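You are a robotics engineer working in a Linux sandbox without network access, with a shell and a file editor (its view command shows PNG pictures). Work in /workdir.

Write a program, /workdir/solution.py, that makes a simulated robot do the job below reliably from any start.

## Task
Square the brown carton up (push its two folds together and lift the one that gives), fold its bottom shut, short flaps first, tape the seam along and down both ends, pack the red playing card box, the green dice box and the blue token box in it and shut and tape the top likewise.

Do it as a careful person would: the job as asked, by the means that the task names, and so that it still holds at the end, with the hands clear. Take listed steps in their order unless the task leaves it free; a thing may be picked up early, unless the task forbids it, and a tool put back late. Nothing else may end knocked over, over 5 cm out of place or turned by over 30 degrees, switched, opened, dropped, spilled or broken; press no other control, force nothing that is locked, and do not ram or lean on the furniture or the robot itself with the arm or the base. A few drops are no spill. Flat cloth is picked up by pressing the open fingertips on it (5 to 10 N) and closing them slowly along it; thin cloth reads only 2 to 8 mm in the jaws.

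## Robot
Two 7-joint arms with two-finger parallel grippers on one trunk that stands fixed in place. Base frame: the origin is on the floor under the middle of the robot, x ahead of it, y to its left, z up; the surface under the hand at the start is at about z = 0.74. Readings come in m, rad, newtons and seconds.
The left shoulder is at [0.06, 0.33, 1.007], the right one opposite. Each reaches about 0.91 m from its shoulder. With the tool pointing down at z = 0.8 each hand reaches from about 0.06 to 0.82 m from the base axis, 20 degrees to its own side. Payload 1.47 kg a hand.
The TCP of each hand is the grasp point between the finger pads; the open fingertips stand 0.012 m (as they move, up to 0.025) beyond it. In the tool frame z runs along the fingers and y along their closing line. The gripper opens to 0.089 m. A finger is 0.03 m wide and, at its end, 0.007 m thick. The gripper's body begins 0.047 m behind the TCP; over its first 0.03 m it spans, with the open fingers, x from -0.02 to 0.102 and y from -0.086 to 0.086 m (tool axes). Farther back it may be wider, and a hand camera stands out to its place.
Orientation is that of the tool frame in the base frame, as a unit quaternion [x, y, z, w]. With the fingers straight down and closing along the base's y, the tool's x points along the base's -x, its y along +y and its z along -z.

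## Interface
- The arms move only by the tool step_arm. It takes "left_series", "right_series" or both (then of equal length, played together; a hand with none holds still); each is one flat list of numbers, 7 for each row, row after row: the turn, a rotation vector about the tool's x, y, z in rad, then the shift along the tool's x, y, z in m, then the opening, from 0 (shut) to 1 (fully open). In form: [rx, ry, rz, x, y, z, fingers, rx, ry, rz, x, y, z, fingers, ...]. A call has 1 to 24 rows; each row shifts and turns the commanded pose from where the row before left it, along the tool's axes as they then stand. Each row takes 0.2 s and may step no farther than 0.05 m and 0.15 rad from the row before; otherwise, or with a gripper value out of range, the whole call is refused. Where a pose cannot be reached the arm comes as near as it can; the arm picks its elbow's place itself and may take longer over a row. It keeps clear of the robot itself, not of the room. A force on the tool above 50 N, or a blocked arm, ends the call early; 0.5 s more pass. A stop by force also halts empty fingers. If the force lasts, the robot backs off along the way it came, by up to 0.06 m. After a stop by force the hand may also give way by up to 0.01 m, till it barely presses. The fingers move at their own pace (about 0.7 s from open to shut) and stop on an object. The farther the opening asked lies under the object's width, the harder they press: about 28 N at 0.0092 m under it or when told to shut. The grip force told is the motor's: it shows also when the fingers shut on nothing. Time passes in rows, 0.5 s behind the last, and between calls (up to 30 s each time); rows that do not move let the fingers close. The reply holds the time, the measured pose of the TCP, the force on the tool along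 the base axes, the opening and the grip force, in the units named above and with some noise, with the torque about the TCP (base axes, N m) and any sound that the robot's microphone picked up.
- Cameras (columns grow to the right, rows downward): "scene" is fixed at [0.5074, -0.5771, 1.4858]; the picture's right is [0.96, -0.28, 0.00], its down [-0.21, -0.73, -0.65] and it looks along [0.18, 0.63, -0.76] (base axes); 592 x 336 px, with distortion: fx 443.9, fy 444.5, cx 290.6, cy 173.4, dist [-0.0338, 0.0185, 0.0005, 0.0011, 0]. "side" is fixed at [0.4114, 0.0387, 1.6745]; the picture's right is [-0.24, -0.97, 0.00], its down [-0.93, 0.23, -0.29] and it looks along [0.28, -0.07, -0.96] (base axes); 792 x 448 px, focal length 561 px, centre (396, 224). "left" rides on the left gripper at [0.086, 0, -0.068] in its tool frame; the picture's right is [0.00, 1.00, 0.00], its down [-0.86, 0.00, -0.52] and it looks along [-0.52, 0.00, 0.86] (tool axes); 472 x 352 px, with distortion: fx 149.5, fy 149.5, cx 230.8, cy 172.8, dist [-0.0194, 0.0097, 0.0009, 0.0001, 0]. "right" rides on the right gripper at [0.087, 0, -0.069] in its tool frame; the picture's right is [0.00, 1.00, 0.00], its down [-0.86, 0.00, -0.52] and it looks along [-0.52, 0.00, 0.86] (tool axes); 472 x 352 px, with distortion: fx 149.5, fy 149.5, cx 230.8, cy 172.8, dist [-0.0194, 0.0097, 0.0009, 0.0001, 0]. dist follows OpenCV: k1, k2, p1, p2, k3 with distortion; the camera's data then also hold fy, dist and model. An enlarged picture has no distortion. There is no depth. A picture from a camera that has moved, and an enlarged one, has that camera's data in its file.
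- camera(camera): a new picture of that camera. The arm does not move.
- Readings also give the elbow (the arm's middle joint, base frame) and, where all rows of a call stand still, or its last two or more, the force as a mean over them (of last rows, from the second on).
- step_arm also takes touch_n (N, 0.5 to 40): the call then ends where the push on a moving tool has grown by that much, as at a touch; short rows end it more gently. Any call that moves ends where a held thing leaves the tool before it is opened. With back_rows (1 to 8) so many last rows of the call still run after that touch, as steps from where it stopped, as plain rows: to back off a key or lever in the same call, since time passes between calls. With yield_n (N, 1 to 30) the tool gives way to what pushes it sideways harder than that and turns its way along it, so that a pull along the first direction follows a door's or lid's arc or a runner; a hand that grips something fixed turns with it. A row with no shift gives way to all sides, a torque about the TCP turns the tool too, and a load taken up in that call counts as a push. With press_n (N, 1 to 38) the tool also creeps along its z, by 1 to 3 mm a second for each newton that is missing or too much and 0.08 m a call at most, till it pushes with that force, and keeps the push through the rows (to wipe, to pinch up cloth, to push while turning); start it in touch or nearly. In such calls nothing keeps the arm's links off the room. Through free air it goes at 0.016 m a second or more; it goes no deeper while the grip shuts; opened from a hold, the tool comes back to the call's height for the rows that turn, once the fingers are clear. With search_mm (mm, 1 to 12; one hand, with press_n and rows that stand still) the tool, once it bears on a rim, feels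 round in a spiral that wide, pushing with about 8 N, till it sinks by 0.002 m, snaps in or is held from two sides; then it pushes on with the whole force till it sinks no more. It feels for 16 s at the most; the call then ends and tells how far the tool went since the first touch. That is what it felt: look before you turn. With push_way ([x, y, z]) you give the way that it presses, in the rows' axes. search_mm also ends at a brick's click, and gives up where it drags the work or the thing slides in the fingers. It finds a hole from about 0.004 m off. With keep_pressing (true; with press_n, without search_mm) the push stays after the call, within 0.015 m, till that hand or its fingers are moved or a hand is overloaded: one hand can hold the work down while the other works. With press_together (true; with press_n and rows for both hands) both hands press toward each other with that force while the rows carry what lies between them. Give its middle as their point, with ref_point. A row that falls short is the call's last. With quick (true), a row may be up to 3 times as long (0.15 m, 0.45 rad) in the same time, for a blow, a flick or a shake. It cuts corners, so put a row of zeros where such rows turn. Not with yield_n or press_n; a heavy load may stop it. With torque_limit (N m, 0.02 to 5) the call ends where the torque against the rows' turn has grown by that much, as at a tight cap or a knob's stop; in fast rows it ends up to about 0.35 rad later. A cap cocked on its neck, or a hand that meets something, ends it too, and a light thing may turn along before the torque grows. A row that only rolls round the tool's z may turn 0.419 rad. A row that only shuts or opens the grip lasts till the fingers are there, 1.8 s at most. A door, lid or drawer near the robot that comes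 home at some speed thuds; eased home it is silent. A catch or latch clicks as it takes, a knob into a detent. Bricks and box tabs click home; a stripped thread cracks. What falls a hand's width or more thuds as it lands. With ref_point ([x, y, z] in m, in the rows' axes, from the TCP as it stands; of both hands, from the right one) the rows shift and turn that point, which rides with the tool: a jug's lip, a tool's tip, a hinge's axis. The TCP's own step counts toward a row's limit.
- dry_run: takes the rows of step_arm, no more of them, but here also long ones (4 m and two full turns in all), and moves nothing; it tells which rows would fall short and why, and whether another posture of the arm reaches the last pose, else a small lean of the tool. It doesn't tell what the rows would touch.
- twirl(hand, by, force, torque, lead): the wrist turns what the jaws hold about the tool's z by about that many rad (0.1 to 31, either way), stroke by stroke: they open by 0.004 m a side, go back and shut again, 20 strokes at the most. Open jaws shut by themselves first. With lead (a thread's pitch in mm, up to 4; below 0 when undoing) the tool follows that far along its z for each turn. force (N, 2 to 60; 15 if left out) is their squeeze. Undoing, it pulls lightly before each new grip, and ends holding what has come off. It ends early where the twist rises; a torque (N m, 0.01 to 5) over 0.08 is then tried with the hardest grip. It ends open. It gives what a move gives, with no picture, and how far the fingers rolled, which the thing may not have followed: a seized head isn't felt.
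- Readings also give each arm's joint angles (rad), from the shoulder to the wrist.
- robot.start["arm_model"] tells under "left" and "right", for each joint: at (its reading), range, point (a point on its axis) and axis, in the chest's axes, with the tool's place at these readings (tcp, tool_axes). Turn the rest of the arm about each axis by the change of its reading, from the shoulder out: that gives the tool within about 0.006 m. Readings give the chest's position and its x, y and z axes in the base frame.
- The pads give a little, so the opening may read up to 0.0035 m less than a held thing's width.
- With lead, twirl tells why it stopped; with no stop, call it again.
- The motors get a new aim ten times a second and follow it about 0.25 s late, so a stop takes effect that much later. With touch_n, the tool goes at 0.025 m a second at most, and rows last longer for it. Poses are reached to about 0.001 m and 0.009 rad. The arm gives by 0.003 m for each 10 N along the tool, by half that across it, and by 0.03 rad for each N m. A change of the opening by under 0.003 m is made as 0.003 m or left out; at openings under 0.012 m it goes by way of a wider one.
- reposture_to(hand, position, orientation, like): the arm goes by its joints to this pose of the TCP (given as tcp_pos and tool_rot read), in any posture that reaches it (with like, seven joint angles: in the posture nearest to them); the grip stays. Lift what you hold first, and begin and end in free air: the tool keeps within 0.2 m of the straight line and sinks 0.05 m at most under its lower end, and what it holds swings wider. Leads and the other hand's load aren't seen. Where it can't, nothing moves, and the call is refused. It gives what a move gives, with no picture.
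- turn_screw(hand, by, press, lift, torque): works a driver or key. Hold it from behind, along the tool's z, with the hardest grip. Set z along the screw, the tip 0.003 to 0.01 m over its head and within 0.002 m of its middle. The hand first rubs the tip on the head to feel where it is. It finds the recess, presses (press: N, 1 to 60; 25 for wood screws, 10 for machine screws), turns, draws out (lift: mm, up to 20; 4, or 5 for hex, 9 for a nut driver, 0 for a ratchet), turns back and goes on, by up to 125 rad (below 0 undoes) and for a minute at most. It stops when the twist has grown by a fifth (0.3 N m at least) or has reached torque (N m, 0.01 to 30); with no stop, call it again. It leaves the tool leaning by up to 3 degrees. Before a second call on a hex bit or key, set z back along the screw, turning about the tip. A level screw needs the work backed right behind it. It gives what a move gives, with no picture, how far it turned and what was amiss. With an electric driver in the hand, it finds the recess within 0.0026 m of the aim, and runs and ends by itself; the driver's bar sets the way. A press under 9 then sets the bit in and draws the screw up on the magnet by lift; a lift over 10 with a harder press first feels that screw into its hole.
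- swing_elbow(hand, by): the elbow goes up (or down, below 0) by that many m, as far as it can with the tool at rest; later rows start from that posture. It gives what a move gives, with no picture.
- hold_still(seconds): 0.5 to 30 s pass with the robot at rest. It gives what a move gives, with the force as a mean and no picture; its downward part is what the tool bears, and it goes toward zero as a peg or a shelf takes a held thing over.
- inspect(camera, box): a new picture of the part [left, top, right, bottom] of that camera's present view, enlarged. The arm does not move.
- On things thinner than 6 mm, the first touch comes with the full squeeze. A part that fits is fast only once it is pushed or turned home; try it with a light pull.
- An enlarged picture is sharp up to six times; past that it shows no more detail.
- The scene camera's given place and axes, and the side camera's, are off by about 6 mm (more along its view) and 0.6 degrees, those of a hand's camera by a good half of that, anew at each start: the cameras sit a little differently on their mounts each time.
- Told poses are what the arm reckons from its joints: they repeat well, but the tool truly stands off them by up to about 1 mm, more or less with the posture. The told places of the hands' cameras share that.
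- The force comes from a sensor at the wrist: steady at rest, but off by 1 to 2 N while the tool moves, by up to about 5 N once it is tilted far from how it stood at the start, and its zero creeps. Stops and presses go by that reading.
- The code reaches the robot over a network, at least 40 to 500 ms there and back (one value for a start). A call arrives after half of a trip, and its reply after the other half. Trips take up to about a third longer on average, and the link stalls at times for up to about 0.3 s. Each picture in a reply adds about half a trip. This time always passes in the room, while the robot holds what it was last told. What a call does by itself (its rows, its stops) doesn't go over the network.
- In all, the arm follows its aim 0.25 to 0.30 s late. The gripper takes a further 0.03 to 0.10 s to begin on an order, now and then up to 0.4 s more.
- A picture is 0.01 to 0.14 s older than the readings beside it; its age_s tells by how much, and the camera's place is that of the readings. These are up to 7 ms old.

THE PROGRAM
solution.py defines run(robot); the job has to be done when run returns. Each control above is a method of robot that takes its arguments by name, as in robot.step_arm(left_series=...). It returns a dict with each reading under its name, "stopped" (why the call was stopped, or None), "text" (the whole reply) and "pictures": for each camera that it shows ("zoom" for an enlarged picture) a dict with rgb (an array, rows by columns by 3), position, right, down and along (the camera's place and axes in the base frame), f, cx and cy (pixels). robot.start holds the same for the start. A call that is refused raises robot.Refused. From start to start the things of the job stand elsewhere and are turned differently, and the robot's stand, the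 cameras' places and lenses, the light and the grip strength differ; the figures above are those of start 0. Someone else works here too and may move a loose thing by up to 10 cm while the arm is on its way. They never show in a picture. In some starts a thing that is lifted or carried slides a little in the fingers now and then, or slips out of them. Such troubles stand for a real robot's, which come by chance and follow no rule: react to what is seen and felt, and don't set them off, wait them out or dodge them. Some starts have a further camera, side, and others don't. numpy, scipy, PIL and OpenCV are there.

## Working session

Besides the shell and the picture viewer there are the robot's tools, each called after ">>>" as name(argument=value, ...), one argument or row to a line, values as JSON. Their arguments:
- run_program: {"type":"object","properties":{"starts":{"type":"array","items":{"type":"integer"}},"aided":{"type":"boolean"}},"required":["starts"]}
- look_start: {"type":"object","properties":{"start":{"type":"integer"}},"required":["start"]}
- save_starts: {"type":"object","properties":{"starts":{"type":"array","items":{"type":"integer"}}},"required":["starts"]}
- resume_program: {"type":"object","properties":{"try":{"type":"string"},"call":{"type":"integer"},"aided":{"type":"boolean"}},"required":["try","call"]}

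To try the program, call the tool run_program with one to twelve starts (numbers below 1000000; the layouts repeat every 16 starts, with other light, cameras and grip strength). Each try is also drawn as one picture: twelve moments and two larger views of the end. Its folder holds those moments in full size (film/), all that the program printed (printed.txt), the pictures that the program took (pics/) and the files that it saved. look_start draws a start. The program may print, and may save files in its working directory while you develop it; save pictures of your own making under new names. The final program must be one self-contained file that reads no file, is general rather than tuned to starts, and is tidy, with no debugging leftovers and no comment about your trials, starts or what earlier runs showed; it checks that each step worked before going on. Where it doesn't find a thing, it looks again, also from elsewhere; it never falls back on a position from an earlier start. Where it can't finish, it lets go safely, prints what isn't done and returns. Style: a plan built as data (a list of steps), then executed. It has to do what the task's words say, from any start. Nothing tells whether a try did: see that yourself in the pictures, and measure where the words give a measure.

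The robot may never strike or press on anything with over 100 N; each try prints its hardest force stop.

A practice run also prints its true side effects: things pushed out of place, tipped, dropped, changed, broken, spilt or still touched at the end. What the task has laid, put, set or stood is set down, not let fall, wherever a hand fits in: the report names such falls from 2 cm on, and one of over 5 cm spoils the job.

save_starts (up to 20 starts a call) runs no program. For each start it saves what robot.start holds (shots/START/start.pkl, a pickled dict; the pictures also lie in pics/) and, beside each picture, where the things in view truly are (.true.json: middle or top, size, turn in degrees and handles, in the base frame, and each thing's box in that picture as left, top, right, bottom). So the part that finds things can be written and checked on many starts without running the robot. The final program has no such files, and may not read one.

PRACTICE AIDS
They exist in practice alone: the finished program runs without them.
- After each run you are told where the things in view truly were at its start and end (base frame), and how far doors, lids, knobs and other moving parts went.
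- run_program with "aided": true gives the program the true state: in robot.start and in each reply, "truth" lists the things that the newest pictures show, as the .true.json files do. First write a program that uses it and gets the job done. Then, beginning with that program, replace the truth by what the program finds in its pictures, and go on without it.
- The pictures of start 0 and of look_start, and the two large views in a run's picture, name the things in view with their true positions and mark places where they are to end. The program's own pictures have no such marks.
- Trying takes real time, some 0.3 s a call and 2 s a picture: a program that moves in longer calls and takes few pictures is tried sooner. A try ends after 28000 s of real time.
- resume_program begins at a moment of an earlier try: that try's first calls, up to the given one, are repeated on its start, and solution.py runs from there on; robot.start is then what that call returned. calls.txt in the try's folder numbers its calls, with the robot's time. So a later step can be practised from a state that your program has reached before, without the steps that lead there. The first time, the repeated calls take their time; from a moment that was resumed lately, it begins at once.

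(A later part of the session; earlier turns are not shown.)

```bash
cd /workdir; cat src/a_base.py src/e_rig.py
```

```text
"""Square a flat carton, tape its bottom, pack three boxes and tape its top.

The job is the list PLAN at the end of this file. Everything is found with the two hand
cameras just before it is touched, and every step checks its own result.
Lengths are in metres, angles in degrees unless they are joint angles.
"""
import itertools
import re
from contextlib import suppress
from functools import cached_property, lru_cache, partial
from operator import attrgetter, itemgetter
from typing import NamedTuple

import cv2
import numpy as np
from scipy.ndimage import uniform_filter
from scipy.optimize import least_squares
from scipy.spatial.transform import Rotation

X, Y, Z = np.eye(3)
HANDS = ("left", "right")
SIDE = {"left": -1, "right": 1}  # the end of the carton, along its length, that each hand works at
TABLE = 0.74
FREE_AIR = 0.34  # from this height over the table on, a hand may swing freely
SKIM = 0.018     # the heavy tape gun is carried with its nose this high over whatever it would fall on
FULL_OPENING = 0.0888
FULL_STRETCH = 0.63
LINK_RADIUS = 0.046


class Failure(Exception):
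    """A step did not work."""


# ---------------------------------------------------------------------------- geometry

def unit(v):
    return np.asarray(v, float) / np.linalg.norm(v)


def cos(degrees):
    return np.cos(np.radians(degrees))


def sin(degrees):
    return np.sin(np.radians(degrees))


def heading(yaw):
    return np.array([cos(yaw), sin(yaw), 0.0])


def yaw_of(v):
    return np.degrees(np.arctan2(v[1], v[0]))


def wrap(angle, period=360.0):
    return (angle + period / 2) % period - period / 2


def lacking(value, needed, unit_of_cost):
    """The cost of values that fall short of what is needed."""
    return np.sum((np.maximum(needed - np.asarray(value), 0) / unit_of_cost) ** 2)


def turn_vector(rot):
    return Rotation.from_matrix(rot).as_rotvec()


def turn_matrix(vector):
    return Rotation.from_rotvec(vector).as_matrix()


def tool_axes(z, x):
    """The tool's orientation with its fingers along z and its camera side toward x."""
    z = unit(z)
    x = unit(x - z * (x @ z))
    return np.column_stack([x, np.cross(z, x), z])


def leaning(toward, tilt, camera=None):
    """Fingers down, the wrist tilted toward a level direction; the camera on that side unless given."""
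    return tool_axes(-Z * cos(tilt) - toward * sin(tilt), toward if camera is None else camera)


class Pose(NamedTuple):
    """An aim for one hand: the TCP, the tool's axes and the opening from 0 to 1."""
    pos: np.ndarray
    rot: np.ndarray
    grip: float

    def moved(self, shift):
        return self._replace(pos=self.pos + shift)

    def opened(self, grip):
        return self._replace(grip=grip)


class Place(NamedTuple):
    """Where a thing stands on the table."""
    x: float
    y: float
    yaw: float

    @property
    def along(self):
        return heading(self.yaw)

    @property
    def across(self):
        return heading(self.yaw + 90)

    @property
    def axes(self):
        return np.column_stack([self.along, self.across, Z])

    def at(self, along=0.0, across=0.0, height=0.0):
        return np.array([self.x, self.y, TABLE + height]) + along * self.along + across * self.across

    def world(self, points):
        return np.asarray(points, float) @ self.axes.T + self.at()

    def local(self, points):
        return (np.asarray(points, float) - self.at()) @ self.axes

    def shifted(self, along=0.0, across=0.0, turn=0.0):
        return Place(*self.at(along, across)[:2], self.yaw + turn)

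    def toward(self, other, share):
        return Place(*(np.array(self) + share * np.array([other.x - self.x, other.y - self.y, wrap(other.yaw - self.yaw)])))

    def distance(self, other):
        return np.hypot(self.x - other.x, self.y - other.y)

    def is_near(self, other, distance, turn):
        return self.distance(other) < distance and abs(wrap(other.yaw - self.yaw)) < turn


def subdivided(starts, ways, step, turn):
    """For each hand, the poses from its start through its way, in short rows that keep the hands in time."""
    paths = {hand: [starts[hand]] for hand in ways}
    for goals in zip(*ways.values()):
        legs = [(path, path[-1], goal.pos - path[-1].pos, turn_vector(path[-1].rot.T @ goal.rot), goal.grip)
                for path, goal in zip(paths.values(), goals)]
        count = int(np.ceil(max(max(np.linalg.norm(shift) / step, np.linalg.norm(twist) / turn, 1.0)
                                for _, _, shift, twist, _ in legs) - 1e-6))
        for path, start, shift, twist, grip in legs:
            path += [Pose(start.pos + shift * share, start.rot @ turn_matrix(twist * share), grip)
                     for share in np.arange(1, count + 1) / count]
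    return {hand: path[1:] for hand, path in paths.items()}


def tip_length(grip):
    """How far the fingertips stand beyond the TCP."""
    return 0.0245 - 0.0122 * grip ** 2


def touching(point, normal, rot, grip, gap=0.0):
    """The pose in which the fingertips meet a surface at a point, or stand off it by a gap."""
    corners = np.array([(x, side * (grip * FULL_OPENING / 2 + y), tip_length(grip) - back)
                        for x in (-0.015, 0.015) for side in (-1, 1)
                        for y, back in ((0.0, 0.0), (0.006, 0.0), (0.0125, 0.009))]) @ rot.T
    height = corners @ normal
    weight = np.exp((height.min() - height) / 0.002)
    contact = weight @ corners / weight.sum()
    return Pose(point - contact + normal * (contact @ normal - height.min() + gap), rot, grip)


# ---------------------------------------------------------------------------- the arms

EASY_ANGLES = np.array([(-2.5, -1.7, -2.5, 0.25, -1.8, -0.6, -2.8), (2.5, 1.7, 2.5, 2.85, 1.8, 2.7, 2.8)])


class Arm:
    """Kinematics of one arm, used to choose its posture and to tell what it can reach."""

    def __init__(self, hand, model, chest):
        self.hand = hand
        self.rest = np.array(model["at"])
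        self.limits = np.array(model["range"])
        self.points = np.array(model["point"]) + chest
        self.axes = np.array([unit(axis) for axis in model["axis"]])
        self.tcp = np.array(model["tcp"]) + chest
        self.rot = Rotation.from_matrix(np.array(model["tool_axes"]).T).as_matrix()
        self.shoulder = self.points[1]

    def forward(self, joints):
        """The TCP, the tool's axes, and a point on each joint's axis with its direction."""
        turns = turn_matrix(self.axes * (joints - self.rest)[:, None])
        rot, shift, points, axes = np.eye(3), np.zeros(3), [], []
        for point, axis, turn in zip(self.points, self.axes, turns):
            points.append(rot @ point + shift)
            axes.append(rot @ axis)
            shift = shift + rot @ (point - turn @ point)
            rot = rot @ turn
        return rot @ self.tcp + shift, rot @ self.rot, np.array(points), np.array(axes)

    def links(self, joints):
        """The middles of balls of LINK_RADIUS that enclose the elbow, the forearm and the wrist."""
        _, rot, points, axes = self.forward(joints)
        return np.array([points[3], points[6], points[6] - 0.1 * rot[:, 2],
                         *(points[5] + SIDE[self.hand] * (aside * axes[5] - back * axes[4]) for back, aside in (
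                             (0.28, 0), (0.22, 0), (0.16, 0), (0.1, -0.02), (0.05, -0.04), (0, -0.04), (0, 0), (0, 0.04)))])

    def swivel(self, joints):
        """How far the elbow is swung outward from straight up."""
        points = self.forward(joints)[2]
        line = unit(points[4] - self.shoulder)
        up = unit(Z - line * line[2])
        elbow = points[3] - self.shoulder
        return np.degrees(np.arctan2(SIDE[self.hand] * elbow @ np.cross(line, up), elbow @ up))

    def stretch(self, pose):
        """How far the wrist is from the shoulder in a pose."""
        line = (pose.pos - self.shoulder) @ pose.rot
        return np.hypot(np.hypot(line[0], line[1]) - 0.076, line[2] - 0.247)

    def twist(self, pose):
        """How far the camera is turned outward from straight ahead of the arm; the wrist can do from -180 to 160."""
        return wrap(SIDE[self.hand] * (yaw_of(pose.pos - self.shoulder) - yaw_of(np.cross(Z, pose.rot[:, 1]))) + 12) - 12

    def way_round(self, start, goal, laps=0):
        """Poses from one with the fingers downward to another, turning the way round that the wrist allows."""
        turn = np.radians(wrap(yaw_of(goal.pos - self.shoulder) - yaw_of(start.pos - self.shoulder)) + 360 * laps
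                          - SIDE[self.hand] * (self.twist(goal) - self.twist(start))) * Z
        lean = turn_vector((turn_matrix(turn) @ start.rot).T @ goal.rot)
        return [self.within_reach(Pose(start.pos + share * (goal.pos - start.pos),
                                       turn_matrix(share * turn) @ start.rot @ turn_matrix(share * lean), goal.grip))
                for share in (0.2, 0.4, 0.6, 0.8)] + [goal]

    def within_reach(self, pose):
        """The pose, drawn level toward the shoulder as far as need be."""
        for _ in range(40):
            if self.stretch(pose) < FULL_STRETCH - 0.015:
                break
            pose = pose.moved(0.01 * unit((self.shoulder - pose.pos) * (1, 1, 0)))
        return pose

    def lifted(self, pose, height):
        """The pose at no less than a height over the table, and within reach."""
        return self.within_reach(pose.moved(max(TABLE + height - pose.pos[2], 0) * Z))

    def postures(self, pose, swivel):
        """The sets of joint angles that give a pose with the elbow swung out by an angle."""
        bearing = np.radians(yaw_of(pose.pos - 0.247 * pose.rot[:, 2] - self.shoulder))
        side, found = SIDE[self.hand], []
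        for wrist in (1.0, -1.0):
            joints = np.array([bearing + 0.8 * side, -0.3, -0.8 * side, 2.0, 0.0, wrist, 0.0])
            left_over = self.forward(joints)[1].T @ pose.rot
            joints[6] = np.arctan2(left_over[1, 0] - left_over[0, 1], left_over[0, 0] + left_over[1, 1])
            joints = self.solve(joints, pose, swivel)
            if joints is not None:
                twin = np.r_[joints[:3] * (1, -1, 1) + (np.pi, 0, np.pi), joints[3:]]
                found += [each for each in wrap(np.array([joints, twin]), 2 * np.pi) if self.room(each).min() > 0.02]
        return found

    def solve(self, joints, pose, swivel=None):
        """The nearest joint angles for a pose, within their limits unless a swivel is asked for; None if there are none."""
        for _ in range(40):
            pos, rot, points, axes = self.forward(joints)
            error = np.r_[pose.pos - pos, 0.3 * turn_vector(pose.rot @ rot.T)]
            jacobian = np.vstack([np.cross(axes, pos - points).T, 0.3 * axes.T])
            if swivel is not None:
                swung = self.swivel(joints)
                error = np.r_[error, 0.1 * np.radians(swivel - swung)]
                swing = [np.radians(self.swivel(joints + 1e-4 * joint) - swung) * 1e3 for joint in np.eye(7)[:4]]
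                jacobian = np.vstack([jacobian, swing + [0.0] * 3])
            if np.linalg.norm(error) < 5e-4:
                return joints
            change = jacobian.T @ np.linalg.solve(jacobian @ jacobian.T + 1e-4 * np.eye(len(error)), error)
            joints = joints + change * min(1.0, 0.3 / np.abs(change).max())
            if swivel is None:
                joints = np.clip(joints, *self.limits.T)
        return None

    def room(self, joints):
        return np.minimum(joints - self.limits[:, 0], self.limits[:, 1] - joints)

    def effort(self, joints, path, elbow, obstacles):
        """The cost of a path from a posture: for joints that near their stops or race, an elbow astray, and near misses."""
        track = [joints]
        for pose in path:
            track.append(self.solve(track[-1], pose))
            if track[-1] is None:
                return np.inf
        swivels = [self.swivel(each) for each in track]
        links = np.concatenate([self.links(each) for each in track])
        return (lacking([np.min(track, 0) - EASY_ANGLES[0], EASY_ANGLES[1] - np.max(track, 0)], 0, 0.12)
                + lacking([min(swivels) - elbow[0], elbow[1] - max(swivels)], 0, 12)
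                + lacking(0.5, np.abs(np.diff(track, axis=0)).max(), 0.2)
                + lacking(clearance(links, obstacles) - LINK_RADIUS, 0.03, 0.006))


# ---------------------------------------------------------------------------- the robot

class Rig:
    """The robot: it takes its hands along paths of poses, and pictures with their cameras."""

    def __init__(self, robot):
        self.robot = robot
        self.troubles = (Failure, robot.Refused, ValueError)
        self.reading = dict(robot.start)
        self.arms = {hand: Arm(hand, robot.start["arm_model"][hand], np.array(robot.start["chest position"])) for hand in HANDS}
        self.aim = {hand: self.measured(hand, 1.0) for hand in HANDS}
        self.lens = {hand: View.of(robot.start["pictures"][hand]).placed(pose.rot.T, -pose.pos @ pose.rot)
                     for hand, pose in self.aim.items()}
        self.mount_error = {hand: np.zeros(6) for hand in HANDS}
        self.zero = {hand: np.zeros(3) for hand in HANDS}
        self.holding = dict.fromkeys(HANDS)
        self.lost = set()      # what has slipped in or from the fingers and is not yet set right
        self.sounds = []
        self.obstacles = list  # gives the blocks that the arms keep away from

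    def call(self, name, **arguments):
        reply = getattr(self.robot, name)(**arguments)
        self.reading.update(reply)
        for line in re.findall(r"heard: (.*)", reply["text"]):
            self.sounds += re.findall(r"\w+", line)
        return reply

    def measured(self, hand, grip=None):
        rot = Rotation.from_quat(self.reading[hand + "_tool_rot"]).as_matrix()
        return Pose(np.array(self.reading[hand + "_tcp_pos"]), rot, self.aim[hand].grip if grip is None else grip)

    def force(self, hand):
        return self.reading[hand + "_wrist_force"] - self.zero[hand]

    def tare(self, *hands):
        self.zero.update({hand: np.array(self.reading[hand + "_wrist_force"]) for hand in hands})

    def width(self, hand):
        return self.reading[hand + "_gripper_width"]

    def joints(self, hand):
        return np.array(self.reading[hand + "_joint angles"])

    def move(self, step=0.04, turn=0.13, rest=0, touch=None, **ways):
        """Takes hands through their poses, in time with each other. True where a touch ended the move."""
        ways = {hand: way if isinstance(way, list) else [way] for hand, way in ways.items()}
        return self.play({hand: path + path[-1:] * rest for hand, path in subdivided(self.aim, ways, step, turn).items()}, touch)

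    def play(self, paths, touch):
        arguments = {"touch_n": touch} if touch else {}
        while any(paths.values()):
            for hand, path in paths.items():
                rows = []
                for pose in path[:24]:
                    last, self.aim[hand] = self.aim[hand], pose
                    rows += [*turn_vector(last.rot.T @ pose.rot), *(pose.pos - last.pos) @ last.rot, pose.grip]
                arguments[hand + "_series"] = [float(number) for number in rows]
            reply = self.call("step_arm", **arguments)
            stop = reply["stopped"]
            if stop or "out of reach" in reply["text"]:
                self.aim.update({hand: self.measured(hand) for hand in paths})
                if not stop:
                    raise Failure("a hand cannot reach its place")
                if "held thing left" not in stop:
                    if touch and "as much as was asked" in stop:
                        return True
                    raise Failure("the arm was stopped: " + stop)
                self.check_holds()
                row = re.search(r"row (\d+)", stop)
                done = int(row.group(1)) if row else 24
                return self.move(step=0.02, touch=touch, **{hand: path[done:] or path[-1:] for hand, path in paths.items()})
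            self.check_holds()
            paths = {hand: path[24:] for hand, path in paths.items()}
        return False

    def check_holds(self):
        for hand, name in self.holding.items():
            if name and self.width(hand) < self.aim[hand].grip * FULL_OPENING + 0.0015:
                self.holding[hand] = None
                self.lost.add(name)
                raise Failure(f"the {TITLES[name]} is not between the fingers")

    def shift(self, hand, by, **options):
        return self.move(**{hand: self.aim[hand].moved(by)}, **options)

    def bear(self, poses_at, gaps, force, deepest):
        """Narrows a gap for each hand in `poses_at(gap)` until they push with a force. Returns these gaps."""
        outward = {hand: unit(pose.pos - poses_at(0)[hand].pos) for hand, pose in poses_at(0.01).items()}
        gaps, give, last = np.broadcast_to(gaps, len(outward)), 0.00045, None
        for _ in range(10):
            self.move(step=0.004, rest=2, **{hand: poses_at(gap)[hand] for hand, gap in zip(outward, gaps)})
            missing = force - np.array([self.force(hand) @ way for hand, way in outward.items()])
            if abs(missing.mean()) < 1.5:
                return gaps
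            if gaps.max() <= deepest and missing.mean() > 0:
                break
            if last and missing.mean() * last < 0:
                give /= 1 - missing.mean() / last
            gaps, last = np.maximum(gaps - np.clip(missing * give, -0.005, 0.005), deepest), missing.mean()
        raise Failure("the hands do not meet what they should press on")

    def grip(self, **openings):
        self.move(**{hand: self.aim[hand].opened(grip) for hand, grip in openings.items()})

    def seize(self, hand, name, grip):
        self.holding[hand] = name
        self.grip(**{hand: grip})

    def release(self, hand, opening):
        self.holding[hand] = None
        self.grip(**{hand: opening})

    def lower(self, hand, pose, opening, tolerance=0.018):
        """Lowers what a hand holds until it bears, which it should do near a pose, and opens the fingers."""
        self.move(step=0.004, touch=3, **{hand: pose.moved(-0.008 * Z)})
        if self.aim[hand].pos[2] > pose.pos[2] + tolerance:
            raise Failure(f"the {TITLES[self.holding[hand]]} meets something on its way down")
        self.release(hand, opening)

    def back_off(self, *hands):
        """Takes hands off what they press on. They keep only what they are meant to hold."""
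        self.settle(*hands)
        poses = {}
        for hand in hands:
            pose, force = self.aim[hand], np.maximum(self.force(hand), (-np.inf, -np.inf, 0))
            caught = not self.holding[hand] and self.width(hand) > pose.grip * FULL_OPENING + 0.002
            poses[hand] = pose.moved(0.015 * force / max(np.linalg.norm(force), 5)).opened(1.0 if caught else pose.grip)
        self.move(step=0.004, **poses)

    def settle(self, *hands):
        """In free air: takes the measured pose as the start of the next move, which then makes up for any drift."""
        self.aim.update({hand: self.measured(hand) for hand in hands})

    def approach(self, elbow=(-12, 70), **ways):
        """In free air: takes hands to the first poses of their ways, in postures that suit the rest of these ways."""
        for hand, way in ways.items():
            arm, joints = self.arms[hand], self.joints(hand)
            high = arm.lifted(way[0] if len(ways) == 1 else way[0]._replace(pos=self.aim[hand].pos), FREE_AIR)
            effort = partial(arm.effort, elbow=elbow, obstacles=self.obstacles())
            direct, anew = (subdivided({hand: start}, {hand: lead + way}, 0.08, 0.25)[hand]
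                            for start, lead in ((self.aim[hand], arm.way_round(self.aim[hand], way[0])), (high, [])))
            options = [(effort(joints, direct), ())]
            if options[0][0] > 2:
                options += [(2 + effort(start, anew) + 0.15 * np.sum((start - joints)[:6] ** 2), tuple(start))
                            for swivel in np.linspace(elbow[0], elbow[1] - 10, 5) for start in arm.postures(high, swivel)]
            cost, start = min(options)
            if cost == np.inf:
                raise Failure("a hand cannot reach its place")
            if start:
                self.rise(FREE_AIR, ways)
                self.reposture(hand, high, np.array(start))
        self.move(**{hand: self.arms[hand].way_round(self.aim[hand], way[0]) for hand, way in ways.items()})
        self.settle(*ways)

    def ease_elbow(self, hand, way, elbow):
        """In free air: swings the elbow, as far as the robot will, to where the arm follows a way with most ease.

        It goes bit by bit, so that the hand stays where it is.
        """
        arm, pose, joints = self.arms[hand], self.aim[hand], self.joints(hand)
        path, swings = subdivided({hand: pose}, {hand: way}, 0.08, 0.25)[hand], [[joints]]
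        for end, step in zip(elbow, (-8, 8)):
            swing = [joints]
            for swivel in np.arange(arm.swivel(joints) + step, end, step):
                swing = swing + [arm.solve(swing[-1], pose, swivel)]
                if (swing[-1] is None or arm.room(swing[-1]).min() < 0.12
                        or np.linalg.norm(arm.forward(np.mean(swing[-2:], 0))[0] - pose.pos) > 0.008):
                    break
                swings.append(swing)
        best = min(swings, key=lambda swing: arm.effort(swing[-1], path, elbow, self.obstacles()) + len(swing) / 8)
        with suppress(Failure):
            for joints in best[1:]:
                self.reposture(hand, pose, joints)

    def reposture(self, hand, pose, joints):
        """Goes to a pose by the joints, if need be in stages."""
        arm = self.arms[hand]
        start = self.joints(hand)
        for parts in (1, 2, 4):
            try:
                for share in np.arange(1, parts + 1) / parts:
                    like = start + share * (joints - start)
                    pos, rot = (pose.pos, pose.rot) if share == 1 else arm.forward(like)[:2]
                    pos = np.r_[pos[:2], max(pos[2], min(pose.pos[2], self.aim[hand].pos[2]))]
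                    stop = self.call("reposture_to", hand=hand, position=pos.tolist(), like=like.tolist(),
                                     orientation=Rotation.from_matrix(rot).as_quat().tolist())["stopped"]
                    self.settle(hand)
                    if stop:
                        raise Failure("the arm was stopped: " + stop)
                return
            except self.robot.Refused:
                start = self.joints(hand)
        raise Failure("the arm finds no way to its next posture")

    def rise(self, height, hands=HANDS, **options):
        """Takes hands straight up to a height over the table, if they are lower."""
        low = {hand: self.arms[hand].lifted(self.aim[hand], height) for hand in hands
               if self.aim[hand].pos[2] < TABLE + height - 0.01}
        if low:
            self.move(**low, **options)

    def picture(self, hand, points=None, margin=0.0):
        """A new picture from a hand's camera, enlarged to show the given points with a margin around them."""
        poses = {each: self.measured(each, self.width(each) / FULL_OPENING) for each in HANDS}
        lens = self.lens[hand].placed(poses[hand].rot, poses[hand].pos)
        low, high = np.zeros(2), lens.size
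        if points is not None:
            pixels = lens.project(np.concatenate([points + margin * way for way in (X, Y, -X, -Y)]))
            low = np.clip(pixels.min(0) - 4, 0, lens.size - 60)
            high = np.clip(pixels.max(0) + 4, low + 60, lens.size)
        view = View.of(self.call("inspect", camera=hand, box=[int(edge) for edge in (*low, *high)])["pictures"]["zoom"])
        view.in_the_way = [block for pose in poses.values() for block in hand_blocks(pose)[1:]]
        return corrected(view, poses[hand], self.mount_error[hand])
```

```bash
cd /workdir; cat src/f_paths.py src/z_plan.py; cat dev/mc.py dev/mc.sh dev/all.sh
```

```text
# ---------------------------------------------------------------------------- poses at the carton

def series(pairs):
    """Pairs of poses, one after the other, as a list for each hand."""
    return {hand: [pair[hand] for pair in pairs] for hand in HANDS}


def raised(pair, by):
    return {hand: pose.moved(by * Z) for hand, pose in pair.items()}


def over_end(place, hand, tilt):
    """A hand that leans out over its end of the carton, its camera on the right."""
    return leaning(SIDE[hand] * place.along, tilt, place.along)


def beside(place, height):
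    """Both hands open above the carton's ends, their cameras looking at it."""
    return {"left": Pose(place.at(-0.17, -0.04, height), leaning(-place.along, 15, heading(35)), 1.0),
            "right": Pose(place.at(0.15, 0, height), leaning(place.along, 15), 1.0)}


def fingering(arm, point, gap):
    """Shut fingertips on top of a point, the hand leaning toward its shoulder as far as reach demands."""
    back = (arm.shoulder - point) * (1, 1, 0)
    tilt = np.interp(np.linalg.norm(back), (0.55, 0.7, 0.86), (0, 18, 50))
    return touching(point, Z, leaning(unit(back), tilt, SIDE[arm.hand] * np.cross(Z, back)), 0.0, gap)


def on_flat(rig, flat, spots, gap):
    points = {hand: flat.at(along, 0, np.interp(along, (-0.17, -0.03), (0.007, 0.012))) for hand, along in zip(HANDS, spots)}
    return {hand: fingering(rig.arms[hand], point, gap) for hand, point in points.items()}


def at_fold(base, hand, along, height, tilt):
    """The inner corner of the shut fingertips at a point, measured from the middle of the wall that lies on the table."""
    rot = leaning(SIDE[hand] * base.along, tilt)
    return Pose(base.at(along, 0, height) - rot @ (-0.015, 0, tip_length(0)), rot, 0.0)


def on_folds(base, square, gaps):
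    """The left hand behind the fold that stays and the right hand on the one that rises, with the walls opened to an angle."""
    tilt, (left, right) = np.interp(square, (45, 90), (5, 27)), np.broadcast_to(gaps, 2)
    rise = max(WIDTH * sin(square) + np.interp(square, (30, 90, 120), (0.0015, -0.0015, 0.0015)), 0.006)
    fold = LENGTH / 2 + WIDTH * cos(square)
    return {"left": at_fold(base, "left", -LENGTH / 2 - 1.2 * left, 0.033 * sin(tilt) - 0.0008, tilt),
            "right": at_fold(base, "right", fold + 0.9 * right, rise, np.interp(square, (22, 75), (8, 0)))}


def clamping(place, height, rolled, hold, gap, grip=0.35):
    """Both hands on the carton's ends, `hold` (toward the robot, up) off its middle, its top rolled away by an angle.

    The right hand turns the carton with its spread fingers; one corner of the left fingertips is the pivot.
    """
    spin = turn_matrix(-np.radians(rolled) * place.along)
    middle = place.at(height=height) + spin @ (hold[1] * Z - hold[0] * place.across)
    wrist = spin @ (Z * cos(45) - place.across * sin(45))
    rots = {"left": leaning(-place.along, 42, heading(place.yaw + 130)),
            "right": tool_axes(-place.along * cos(51) - wrist * sin(51), -wrist)}
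    return {hand: touching(middle + side * END * place.along, side * place.along, rots[hand], grip * (hand == "right"), gap)
            for hand, side in SIDE.items()}


def on_flap(hinge, out, fold, reach, rot, gap, face=1):
    """Shut fingertips on the outer face (or the inner one, -1) of a flap that is folded in by an angle."""
    if fold * face < 0:  # it leans toward the fingers and meets them with its edge
        fold, reach, gap = 0, reach - 1.2 * FLAP * (1 - cos(fold)), gap + FLAP * abs(sin(fold))
    return touching(hinge + reach * (Z * cos(fold) - out * sin(fold)), face * (out * cos(fold) + Z * sin(fold)),
                    rot, 0.0, BOARD / 2 + gap)


def on_short_flaps(place, stance, folds, gap=0.0, reach=0.04):
    return {hand: on_flap(place.at(side * (END - BOARD / 2), 0, MIDDLE[stance] + SHORT_HINGE), side * place.along,
                          fold, reach, over_end(place, hand, np.interp(fold, (130, 178), (20, 3.5))), gap)
            for (hand, side), fold in zip(SIDE.items(), np.broadcast_to(folds, 2))}


def on_long_flaps(place, stance, folds, gap=0.0, reach=0.04, face=1, tilt=32):
    """The left hand on the near flap and the right hand on the far one."""
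    return {hand: on_flap(place.at(0.018 * side, side * (FLANK - BOARD / 2), MIDDLE[stance] + LONG_HINGE), side * place.across,
                          fold, reach, over_end(place, hand, tilt), gap, face)
            for (hand, side), fold in zip(SIDE.items(), np.broadcast_to(folds, 2))}


def on_lid(place, stance, along, across, bearing, tilt, grip, gap):
    """The left hand's fingertips on the shut flaps, the wrist tilted to the left and turned to the far side by a bearing."""
    rot = leaning(heading(place.yaw + 180 - bearing), tilt, Z)
    return touching(place.at(along, across, MIDDLE[stance] + LID), Z, rot, grip, gap)


def on_gun(place, lift=0.0, grip=0.55):
    """The right hand on the handle of the lying gun, tilted so that the handle's tail bears against its body."""
    return Pose(place.at(-0.055, GUN_HANDLE[1], GUN_MIDDLE + 0.0025 + lift), leaning(-place.along, 46, place.along), grip)


def carrying(held, origin, axes):
    """The hand's pose that gives a held thing an origin and axes."""
    rot = axes @ held.rot.T
    return Pose(origin - rot @ held.pos, rot, held.grip)


def taping(place, stance, held, along, height, lean, facing=0.0, push=0.0):
    """The right hand with the gun's roller at a point over the lid, the handle leaning the way it goes, to the left.

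    The pose allows for the arm's give under a push on a surface that faces up (0), right (90) or left (-90).
    """
    nose = -Z * cos(lean) + place.along * sin(lean)
    axes = np.column_stack([nose, np.cross(nose, place.across), -place.across])
    force = -push * (Z * cos(facing) + place.along * sin(facing))
    swing = place.along * cos(lean - 10) + Z * sin(lean - 10)
    give = force * (0.0008, 0.0008, 0.0004) + 0.0012 * swing * (swing @ force)
    return carrying(held, place.at(along, 0, MIDDLE[stance] + LID + height) + give - axes @ GUN_ROLLER, axes)


GUN_GRASP = on_gun(Place(0, 0, 0))
GUN_HELD = Pose((TABLE * Z - GUN_GRASP.pos) @ GUN_GRASP.rot, GUN_GRASP.rot.T, 0.0)
GUN_POINTS = edge_points([block._replace(rings=None) for block in gun_blocks()], 0.015)


def skimming(place, pitch, held):
    """The hand with the gun's middle over a place, its tail raised by an angle and its nose just clear of the table."""
    axes = turn_matrix(np.radians(pitch) * place.across) @ place.axes
    return carrying(held, place.at(height=SKIM + (GUN_ROLLER[0] + ROLLER_RADIUS) * sin(pitch)), axes)


def gun_way(arm, gun, carton, held, around):
    """Stands the gun on its nose over its own place and takes it, turning, to beside the carton and over any blocks around."""
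    steep = gun.shifted(0.03)._replace(yaw=yaw_of(gun.at() - arm.shoulder) + 60)
    ready, way = carton.shifted(END + 0.18, 0.02, 228), []
    for place, pitch in ([(gun.toward(steep, (pitch / 84) ** 3), pitch) for pitch in range(0, 85, 14)]
                         + [(steep.toward(ready, share), 90) for share in (0.25, 0.5, 0.75, 1)]):
        pose = arm.within_reach(skimming(place, pitch, held))
        points = (GUN_POINTS @ held.rot.T + held.pos) @ pose.rot.T + pose.pos
        lifts = (lift * Z for lift in np.arange(0, 0.25, 0.02))
        way.append(pose.moved(next((lift for lift in lifts if min(clearance(points + lift, around),
                                                                  hand_room(pose.moved(lift), around)) > 0.015), 0.25 * Z)))
    return way


def on_tail(place, side, raised_by, tilt, grip=0.0):
    """The hand on the tail of the gun's handle, raised by an angle about the nose; `side` is -1 for a tipped gun."""
    tail = turn_matrix(np.radians(raised_by) * place.across) @ (-0.277 * place.along + 0.026 * Z)
    rot = leaning(-place.along, tilt, side * place.along)
    return Pose(place.at(0.152, side * GUN_HANDLE[1], 0.004) + tail - 0.01 * rot[:, 2], rot, grip)


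def on_roll(place, rest):
    """The hand across the roll of the gun that stands on edge, leaning over the end that is down."""
    axes, origin = on_edge(EDGE_SLOPES[rest])
    rot = leaning(place.along, 35) if rest == NOSE_DOWN else leaning(-place.along, 15)
    return Pose(place.world(origin + axes @ GUN_ROLL) - 0.032 * rot[:, 2], rot, 0.0)


def tail_way(arm, place, rest, tilt):
    """The hand's way to the tail of the gun that stands on edge, and on with it as the gun rolls forward."""
    def pose(slope):
        axes, origin = on_edge(slope)
        nose = place.axes @ axes[:, 0]
        rot = (tool_axes(nose * cos(tilt) - place.across * sin(tilt), place.across) if rest == NOSE_DOWN
               else leaning(place.along, slope - 13 - tilt / 2, place.along))
        tail = place.shifted(0.001 * (slope - EDGE_SLOPES[rest])).world(origin + axes @ (GUN_HANDLE - 0.036 * X))
        return Pose(tail - 0.01 * rot[:, 2], rot, 0.0)

    grasp, *rising = map(pose, np.linspace(EDGE_SLOPES[rest], 90 if rest == NOSE_DOWN else EDGE_SLOPES[NOSE_DOWN], 6))
    return [grasp.opened(0.65).moved(-back * grasp.rot[:, 2]) for back in (0.08, 0)] + list(map(arm.within_reach, rising))


class Grasp(NamedTuple):
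    """How a hand holds a box of some size."""
    hand: str
    size: tuple
    turn: float         # of the line that the fingers close along, against the box
    tilt: float         # of the hand about that line
    offset: float       # from the box's middle
    turn_inside: float  # of that line against the carton

    def pose(self, place, lift=0.0, margin=0.0):
        """The hand at a box that stands `lift` above the table, with a margin between each finger and the box."""
        place = place.shifted(turn=self.turn)
        grip = min((self.size[int(self.turn) // 90 % 2] + 2 * margin) / FULL_OPENING, 1.0)
        rot = leaning(place.across, self.tilt)
        tips = place.at(0, self.offset, lift + max(self.size[2] - 0.016, 0.005 + 0.015 * abs(sin(self.tilt))))
        return Pose(tips - rot[:, 2] * tip_length(0.63), rot, grip)


FLAPS_HOLD = (0.0, -0.04, -90, 35)   # along, across, bearing and tilt of the left hand: on both short flaps,
SEAM_HOLD = (-0.06, 0.0, 0, 36)      # on both long ones,
SIDE_HOLD = (-0.062, 0.061, 25, 50)  # and out of the gun's way


# ---------------------------------------------------------------------------- the plan

def take_hands_clear(bench):
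    bench.rig.rise(FREE_AIR)


class Step(NamedTuple):
    title: str
    action: object
    arguments: tuple = ()


PLAN = [
    Step("find the carton", find_carton),
    Step("find the tape gun, the boxes and the free room", find_the_rest),
    Step("clear a place to work", clear_work_place),
    Step("slide the carton clear", make_room),
    Step("square the carton", square),
    Step("stand it bottom up", roll, ("on flaps",)),
    Step("fold the bottom's short flaps", fold_short_flaps),
    Step("fold the bottom's long flaps", fold_long_flaps),
    Step("take the tape gun", take_gun),
    Step("tape the bottom", tape),
    Step("put the gun back", return_gun),
    Step("look the bottom over", look_over),
    Step("lay the carton on its side", roll, ("lying",)),
    Step("stand it upright", roll, ("upright",)),
    Step("spread the top's long flaps", spread_flaps),
    Step("pack the red playing card box", pack, ("red",)),
    Step("pack the green dice box", pack, ("green",)),
    Step("pack the blue token box", pack, ("blue",)),
    Step("fold the top's short flaps", fold_short_flaps),
    Step("fold the top's long flaps", fold_long_flaps),
    Step("take the tape gun again", take_gun),
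    Step("tape the top", tape),
    Step("put the gun back for good", return_gun),
    Step("look the top over", look_over),
    Step("take the hands clear", take_hands_clear),
]
ATTEMPTS = 9


def let_go(bench):
    """Takes the hands off the work and up into free air; one that holds the tape gun stays low."""
    rig = bench.rig
    with suppress(*rig.troubles):
        rig.back_off(*HANDS)
        rig.rise(FREE_AIR, [hand for hand in HANDS if rig.holding[hand] != "gun"], step=0.015)


def empty_hands(bench):
    for name in filter(None, list(bench.rig.holding.values())):
        if name in BOXES:
            return_box(bench, name)
        else:
            return_gun(bench)


def restore(bench):
    """Brings the standing carton back to the work place if it has got far from it."""
    if bench.stance != "lying" and "gun" not in bench.rig.lost:
        goal = work_place(bench)
        if not bench.carton.is_near(goal, 0.04, 12):
            empty_hands(bench)
            roll(bench, bench.stance)


def perform(bench, step):
    """Tries a step a few times, each time from what is then to be seen. True if it worked."""
    for bench.attempt in range(ATTEMPTS):
        try:
            if bench.attempt % 2:
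                restore(bench)
            step.action(bench, *step.arguments)
            return True
        except bench.rig.troubles as trouble:
            print(f"{step.title}: {trouble}")
            let_go(bench)
    return False


def run(robot):
    bench = Bench(Rig(robot))
    for index, step in enumerate(PLAN):
        if not perform(bench, step):
            perform(bench, Step("put down what the hands hold", empty_hands))
            print("Not done: " + "; ".join(step.title for step in PLAN[index:]))
            return
    print("The carton is packed and taped.")
"""monte carlo of the gun's postures with a drifting elbow: mc.py seed0 n"""
from fake import *
import fake,io,contextlib
R=[None]
def nudge(s,h,deg):
    a=s.arms[h]; q=s.q[h]; pos,rot,P,A=a.forward(q); n=np.linalg.svd(np.vstack([np.cross(A,pos-P).T,A.T]))[2][-1]
    r=a.solve(np.clip(q+n*np.radians(deg),*a.limits.T),Pose(pos,rot,0))
    if r is not None: s.q[h]=r
_sa=Fake.step_arm
def sa(s,**a):
    if 'right_series' in a and len(a['right_series'])>30: nudge(s,'right',R[0].normal()*2.5)
    return _sa(s,**a)
Fake.step_arm=sa
WP={0:(.518,-.181,-76),1:(.459,-.21,-68),2:(.49,-.13,-70),3:(.465,-.281,-77),4:(.471,-.163,-67),5:(.462,-.316,-82),6:(.463,-.274,-78),7:(.453,-.286,-79),8:(.494,-.276,-82),9:(.495,-.234,-76),10:(.474,-.262,-78),11:(.464,-.258,-74),12:(.469,-.204,-71),13:(.459,-.239,-71),14:(.453,-.205,-72),15:(.509,-.183,-83)}
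def one(seed):
    n=seed%16; R[0]=r=np.random.default_rng(seed); b=layout(n); b.rig.sounds=Loud(); st=('on flaps','upright')[seed//16%2]
    b.state=(Place(*WP[n]).shifted(*r.normal(size=2)*.008,r.normal()*3),st,(90,42,88,42,88),90*(st=='upright')); big=seed//32%2
    b.home=b.places['gun']; b.places['gun']=b.home.shifted(*r.uniform(-1,1,2)*(.003,.025)[big],r.uniform(-1,1)*(1,18)[big]); b.stand_by(); out=[]
    for act in (take_gun,tape,return_gun):
        for b.attempt in range(6):
            try:
                with contextlib.redirect_stdout(io.StringIO()) as o: act(b)
                break
            except Failure as e:
                out.append('%s%d:%s'%(act.__name__[:4],b.attempt,o.getvalue().split('>')[-1].strip()[:70] if b.attempt==0 else ''))
                with contextlib.redirect_stdout(io.StringIO()): let_go(b)
        else: out.append('GAVE UP'); break
    if out: print(seed,'L%d'%n,st,np.round(b.home,2),' '.join(out),flush=True)
if __name__=='__main__':
    t=time.time()
    for seed in eval(sys.argv[1]): one(seed)
    print('done %.0fs'%(time.time()-t))
export OMP_NUM_THREADS=1; cd /workdir/dev; (timeout 550 python mc.py "range(${1:-0},${1:-0}+64)" > /tmp/a.txt 2>&1 & timeout 550 python mc.py "range(${1:-0}+64,${1:-0}+128)" > /tmp/b.txt 2>&1; wait); cat /tmp/a.txt /tmp/b.txt | cut -c1-200
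export OMP_NUM_THREADS=1; cd /workdir/dev; python fake.py 0 1 2 3 4 5 6 7 $@ > /tmp/a.txt 2>&1 & python fake.py 8 9 10 11 12 13 14 15 $@ > /tmp/b.txt 2>&1; wait; cat /tmp/a.txt /tmp/b.txt | cut -c1-330
```

```bash
cd /workdir; cat src/b_shapes.py src/d_survey.py
```

```text
# ---------------------------------------------------------------------------- the things

BOARD = 0.0035                    # the carton: its board's thickness,
LENGTH, WIDTH = 0.2, 0.14         # its inside,
LONG_HINGE, SHORT_HINGE = 0.0455, 0.041  # the flaps' hinges above its middle,
FLAP = 0.071                      # and the flaps' length
END, FLANK = LENGTH / 2 + BOARD, WIDTH / 2 + BOARD  # its outer faces from its middle
LID = LONG_HINGE + BOARD / 2
MIDDLE = {"lying": FLANK, "on flaps": LONG_HINGE + FLAP, "upright": LID}  # the height of its middle in each stance

BOXES = {"red": (0.058, 0.089, 0.020), "green": (0.052, 0.055, 0.036), "blue": (0.055, 0.070, 0.032)}
# Where across the carton each box goes. They are stacked in the middle, so that the short flaps can dip past them.
SEATS = {"red": 0.0, "green": -0.0395, "blue": 0.032}
TITLES = {"carton": "carton", "gun": "tape gun", "tail": "tape gun's handle", "roll": "tape gun's roll",
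          "red": "red playing card box", "green": "green dice box", "blue": "blue token box"}

GUN_MIDDLE = 0.029                # the gun as it lies, its nose toward +x
GUN_HANDLE = np.array([-0.089, -0.0165, GUN_MIDDLE])
GUN_ROLL = np.array([0.036, 0.010, GUN_MIDDLE])
GUN_ROLLER = np.array([0.1415, -0.0505, GUN_MIDDLE])
ROLLER_RADIUS = 0.012
HANDLE_WIDTH, HANDLE_DEPTH, ROLL_WIDTH = 0.022, 0.033, 0.058

# How a thing rests: as it should, on another side or, if it is the gun, on the rim of its roll and one of its ends.
FLAT, TIPPED, NOSE_DOWN, TAIL_DOWN = range(4)
EDGE_SLOPES = {NOSE_DOWN: 49, TAIL_DOWN: -22}


class Block(NamedTuple):
    """A cuboid. Where rings are given, it shows these circles (radius, height) in place of its edges."""
    centre: np.ndarray
    half: tuple
    axes: np.ndarray = np.eye(3)
    rings: tuple = None

    def placed(self, rot, shift):
        return self._replace(centre=rot @ self.centre + shift, axes=rot @ self.axes)

    def outline(self, spacing):
        """Points on the edges and the edges' directions, in the block's own axes."""
        points, tangents = [], []
        for radius, height in self.rings or ():
            for angle in np.arange(0, 360, np.degrees(spacing / radius)):
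                points.append(radius * heading(angle) + height * Z)
                tangents.append(heading(angle + 90))
        for axis in range(3 if self.rings is None else 0):
            count = int(2 * self.half[axis] / spacing)
            for share, one, other in itertools.product((np.arange(count) + 0.5) / max(count, 1), (-1, 1), (-1, 1)):
                points.append(np.roll([2 * share - 1, one, other], axis) * self.half)
                tangents.append(np.eye(3)[axis])
        return np.reshape(points, (-1, 3)), np.reshape(tangents, (-1, 3))

    def gap(self, points):
        """How far points are outside the block; below zero inside."""
        beyond = np.abs((points - self.centre) @ self.axes) - self.half
        return np.linalg.norm(np.maximum(beyond, 0), axis=-1) + np.minimum(beyond.max(-1), 0)

    def hides(self, points, eye):
        """Which points lie behind or in the block, as seen from an eye."""
        start = (points - self.centre) @ self.axes
        ray = (eye - points) @ self.axes + 1e-9
        half = np.array(self.half) - 0.0004
        near, far = (-half - start) / ray, (half - start) / ray
        return np.maximum(np.minimum(near, far).max(-1), 0) < np.minimum(np.maximum(near, far).min(-1), 1)


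def stood(blocks, place):
    return [block.placed(place.axes, place.at()) for block in blocks]


def carton_blocks(stance, square=90.0, upper=(0, 0, 0, 0), lower=0):
    """The four walls, the upper flaps and the lower ones, each in the order near, right, far, left."""
    slant = WIDTH * heading(square)
    corners = np.array([0 * X, LENGTH * X, LENGTH * X + slant, slant]) - (LENGTH * X + slant) / 2
    walls, flaps = [], {1: [], -1: []}
    for index, (start, end) in enumerate(zip(corners, np.roll(corners, -1, 0))):
        along, half = unit(end - start), np.linalg.norm(end - start) / 2
        out, hinge = np.cross(along, Z), (LONG_HINGE, SHORT_HINGE)[index % 2]
        middle = (start + end + out * BOARD) / 2
        walls.append(Block(middle, (half, BOARD / 2, hinge), np.column_stack([along, out, Z])))
        for way, fold in ((1, upper[index]), (-1, lower)):
            reach = way * Z * cos(fold) - out * sin(fold)
            flaps[way].append(Block(middle + way * hinge * Z + reach * FLAP / 2, (half - 0.003, BOARD / 2, FLAP / 2),
                                    np.column_stack([along, np.cross(along, reach), reach])))
    blocks = walls + flaps[1] + flaps[-1]
    if stance == "lying":
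        return [block.placed(np.column_stack([X, Z, -Y]), (slant[1] / 2 + BOARD) * Z) for block in blocks]
    return [block.placed(np.eye(3), MIDDLE[stance] * Z) for block in blocks]


def tape_blocks(stance):
    return [Block((MIDDLE[stance] + LID - 0.03) * Z, (END + 0.0005, 0.024, 0.0305))]


def box_size(colour, rest):
    return BOXES[colour][::-1] if rest == TIPPED else BOXES[colour]


def box_blocks(size, floor):
    return [Block((floor + size[2] / 2) * Z, tuple(np.array(size) / 2))]


def on_edge(slope):
    """The axes and the origin of the gun as it stands on its roll or roller, the middle of its handle over the origin."""
    nose = X * cos(slope) - Z * sin(slope)
    axes = np.column_stack([nose, np.cross(Y, nose), Y])
    height = max(0.054 - axes[2] @ GUN_ROLL, ROLLER_RADIUS - axes[2] @ GUN_ROLLER)
    return axes, np.r_[-axes[:2] @ GUN_HANDLE, height]


def gun_blocks(rest=FLAT):
    """The handle, the roll and the roller; unless the gun lies on it, also the plate that hides half of the roll."""
    faces = (0.024, -0.024) if rest in EDGE_SLOPES else (0.024,)
    blocks = [Block(GUN_HANDLE, (0.064, 0.0102, 0.013)),
              Block(GUN_ROLL, (0.042, 0.042, 0.024), rings=tuple(itertools.product((0.054, 0.036), faces))),
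              Block(GUN_ROLLER, (0.009, 0.009, 0.025), rings=((ROLLER_RADIUS, 0.025),))]
    plate = Block(np.array([0.031, -0.012, 0.002]), (0.068, 0.032, 0.002), rings=())
    if rest == TIPPED:
        return [block._replace(centre=block.centre * (1, -1, -1) + 2 * GUN_MIDDLE * Z) for block in blocks + [plate]]
    return [block.placed(*on_edge(EDGE_SLOPES[rest])) for block in blocks + [plate]] if rest in EDGE_SLOPES else blocks


def leaflet_blocks():
    """The leaning leaflet behind the work, from the middle of its foot."""
    return [Block(np.array([0.065, 0, 0.13]), (0.01, 0.215, 0.145), turn_matrix(np.radians(23) * Y)),
            Block(np.array([0.14, 0, 0.1]), (0.06, 0.215, 0.1))]


def hand_blocks(pose):
    """The room that a hand takes: its camera, its body, the wrist, and the fingers with their knuckles."""
    spread, tip = pose.grip * FULL_OPENING / 2, tip_length(pose.grip)
    parts = [((0.089, 0, -0.085), (0.014, 0.013, 0.017)), ((0, 0, -0.098), (0.031, 0.05, 0.052)),
             ((-0.045, 0, -0.102), (0.012, 0.03, 0.019)), ((0, 0, -0.22), (0.038, 0.038, 0.07))]
    for side in (-1, 1):
        parts += [((0, side * (spread + 0.0063), tip - 0.025), (0.0158, 0.007, 0.026)),
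                  ((0, side * (spread + 0.014), tip - 0.053), (0.018, 0.016, 0.009)),
                  ((0, side * (spread + 0.019), tip - 0.078), (0.02, 0.025, 0.018))]
    return [Block(np.array(centre), half).placed(pose.rot, pose.pos) for centre, half in parts]


def edge_points(blocks, spacing=0.005):
    return np.concatenate([block.centre + block.outline(spacing)[0] @ block.axes.T for block in blocks])


@lru_cache
def hand_points(grip):
    return edge_points(hand_blocks(Pose(np.zeros(3), np.eye(3), grip)))


def clearance(points, blocks):
    return min((block.gap(points).min() for block in blocks), default=1.0)


def hand_room(pose, blocks):
    return clearance(hand_points(round(pose.grip, 2)) @ pose.rot.T + pose.pos, blocks)


# ---------------------------------------------------------------------------- the view from above

CELL = 0.004
REDNESS, BROWNNESS = np.array([0, 1, -1]), np.array([0, 1, 1])


class Look(NamedTuple):
    """How a thing looks from above: the hues that it has, how much of them at least, its height, its patches and its symmetry."""
    hues: tuple
    contrast: float
    height: float
    patches: tuple
    period: float


HUES = {"carton": ([-REDNESS], 0.25), "gun": ([REDNESS, (0, 2, 0)], 0.6), "red": ([REDNESS, (0, 2, 0)], 0.65),
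        "green": ([-REDNESS, (0, -1.5, 0)], 0.55), "blue": ([(0, -0.4, -1), (0, 0, -1.4)], 0.45)}
FLAT_LOOK = Look(*HUES["carton"], 0.01, [(0, 0, 0.17, 0.114)], 180)
GUN_LOOKS = {FLAT: (0.045, [(*GUN_HANDLE[:2], 0.064, 0.0105), (*GUN_ROLL[:2], 0.031, 0.031)], 360),
             TIPPED: (0.045, [(-0.095, -GUN_HANDLE[1], 0.058, 0.0105), (0.037, -0.031, 0.022, 0.009)], 360),
             NOSE_DOWN: (0.165, [(0, 0, 0.04, 0.013)], 180),
             TAIL_DOWN: (0.035, [(0, 0, 0.06, 0.016)], 180)}


def look_of(name, rest, floor=0.0):
    if name == "gun":
        return Look(*HUES[name], *GUN_LOOKS[rest])
    length, width, height = box_size(name, rest)
    return Look(*HUES[name], floor + 0.6 * height, [(0, 0, length / 2, width / 2)], 180)


def level_grid(place, reach, height):
    offsets = np.arange(-round(reach / CELL), round(reach / CELL) + 1) * CELL
    return place.at(height=height) + offsets[:, None, None] * place.along + offsets[None, :, None] * place.across


def hue_map(view, grid, hues, blocks=()):
    """The least of some hues over a grid of points, and where the view shows the grid, away from some blocks."""
    seen = view.shows(grid, [block._replace(half=np.add(block.half, 0.012)) for block in blocks])
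    tones = view.tones_at(grid)
    cast = np.median(tones[seen] @ REDNESS) if seen.any() else 0  # neither wood nor grey has a redness of its own
    return np.float32(((tones - cast * REDNESS / 2) @ np.transpose(hues)).min(-1) * seen), np.float32(seen)


def standing_out(maps, inside, around):
    """For each point of some hue maps, by how much a patch there exceeds its surroundings, as far as both are seen."""
    kernels = [np.float32(part / part.sum()) for part in (inside, around)]
    total, count = 0, 0
    for values, seen in maps:
        (inner, inner_seen), (outer, outer_seen) = (
            [cv2.filter2D(image, -1, kernel, borderType=cv2.BORDER_CONSTANT) for image in (values, seen)] for kernel in kernels)
        weight = np.minimum(inner_seen, outer_seen) ** 2
        total = total + weight * (inner / (inner_seen + 1e-3) - outer / (outer_seen + 1e-3))
        count = count + weight
    return np.maximum(total / np.maximum(count, 0.8), 0)


def spot(views, look, guess, reach, blocks=()):
    """The place within reach of a guess where all of a thing's patches stand out best, and by what share of its contrast."""
    size = max(np.hypot(abs(x) + a, abs(y) + b) for x, y, a, b in look.patches) + 0.02
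    grid = level_grid(guess._replace(yaw=0), reach + size, look.height)
    maps = [hue_map(view, grid, look.hues, blocks) for view in views]
    maps = [(np.clip(values / look.contrast, 0, 1), seen) for values, seen in maps]
    within = np.linalg.norm(grid - guess.at(height=look.height), axis=-1) < reach + 0.02
    best = (0, guess)
    for yaw in np.arange(0, look.period, 10):
        local = Place(0, 0, yaw).local(level_grid(Place(0, 0, 0), size, 0))
        outside = np.array([np.maximum(abs(local[..., 0] - x) - a, abs(local[..., 1] - y) - b) for x, y, a, b in look.patches])
        around = (outside.min(0) > 0.003) & (outside.min(0) < 0.02)
        scores = np.prod([standing_out(maps, part < 0, around) for part in outside], 0) ** (1 / len(outside)) * within
        if scores.max() > best[0]:
            best = scores.max(), Place(*grid.reshape(-1, 3)[scores.argmax(), :2], yaw)
    return best[::-1]


def border(views, start, reach, span, slide, rise):
    """The middle of the clearest straight border ahead of a place at which wood begins (rise 1) or ends (rise -1)."""
    best = (-np.inf, start)
    ahead, aside = np.arange(0, reach, CELL), np.arange(-span / 2 - slide, span / 2 + slide, 2 * CELL)
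    for turn in np.arange(-24, 25, 2):
        place = start.shifted(turn=turn)
        grid = place.at() + ahead[:, None, None] * place.along + aside[None, :, None] * place.across
        total, count = 0, 0
        for values, seen in (hue_map(view, grid, [BROWNNESS]) for view in views):
            both = seen[4:] * seen[:-4]
            total = total + np.clip(rise * (values[4:] - values[:-4]), -0.4, 0.4) * both
            count = count + both
        scores = uniform_filter(total / np.maximum(count, 1), (3, int(span / 2 / CELL)), mode="constant")
        row, column = np.unravel_index(scores.argmax(), scores.shape)
        best = max(best, (scores.max(), place.shifted(ahead[row + 2], aside[column])))
    return best[::-1]
```

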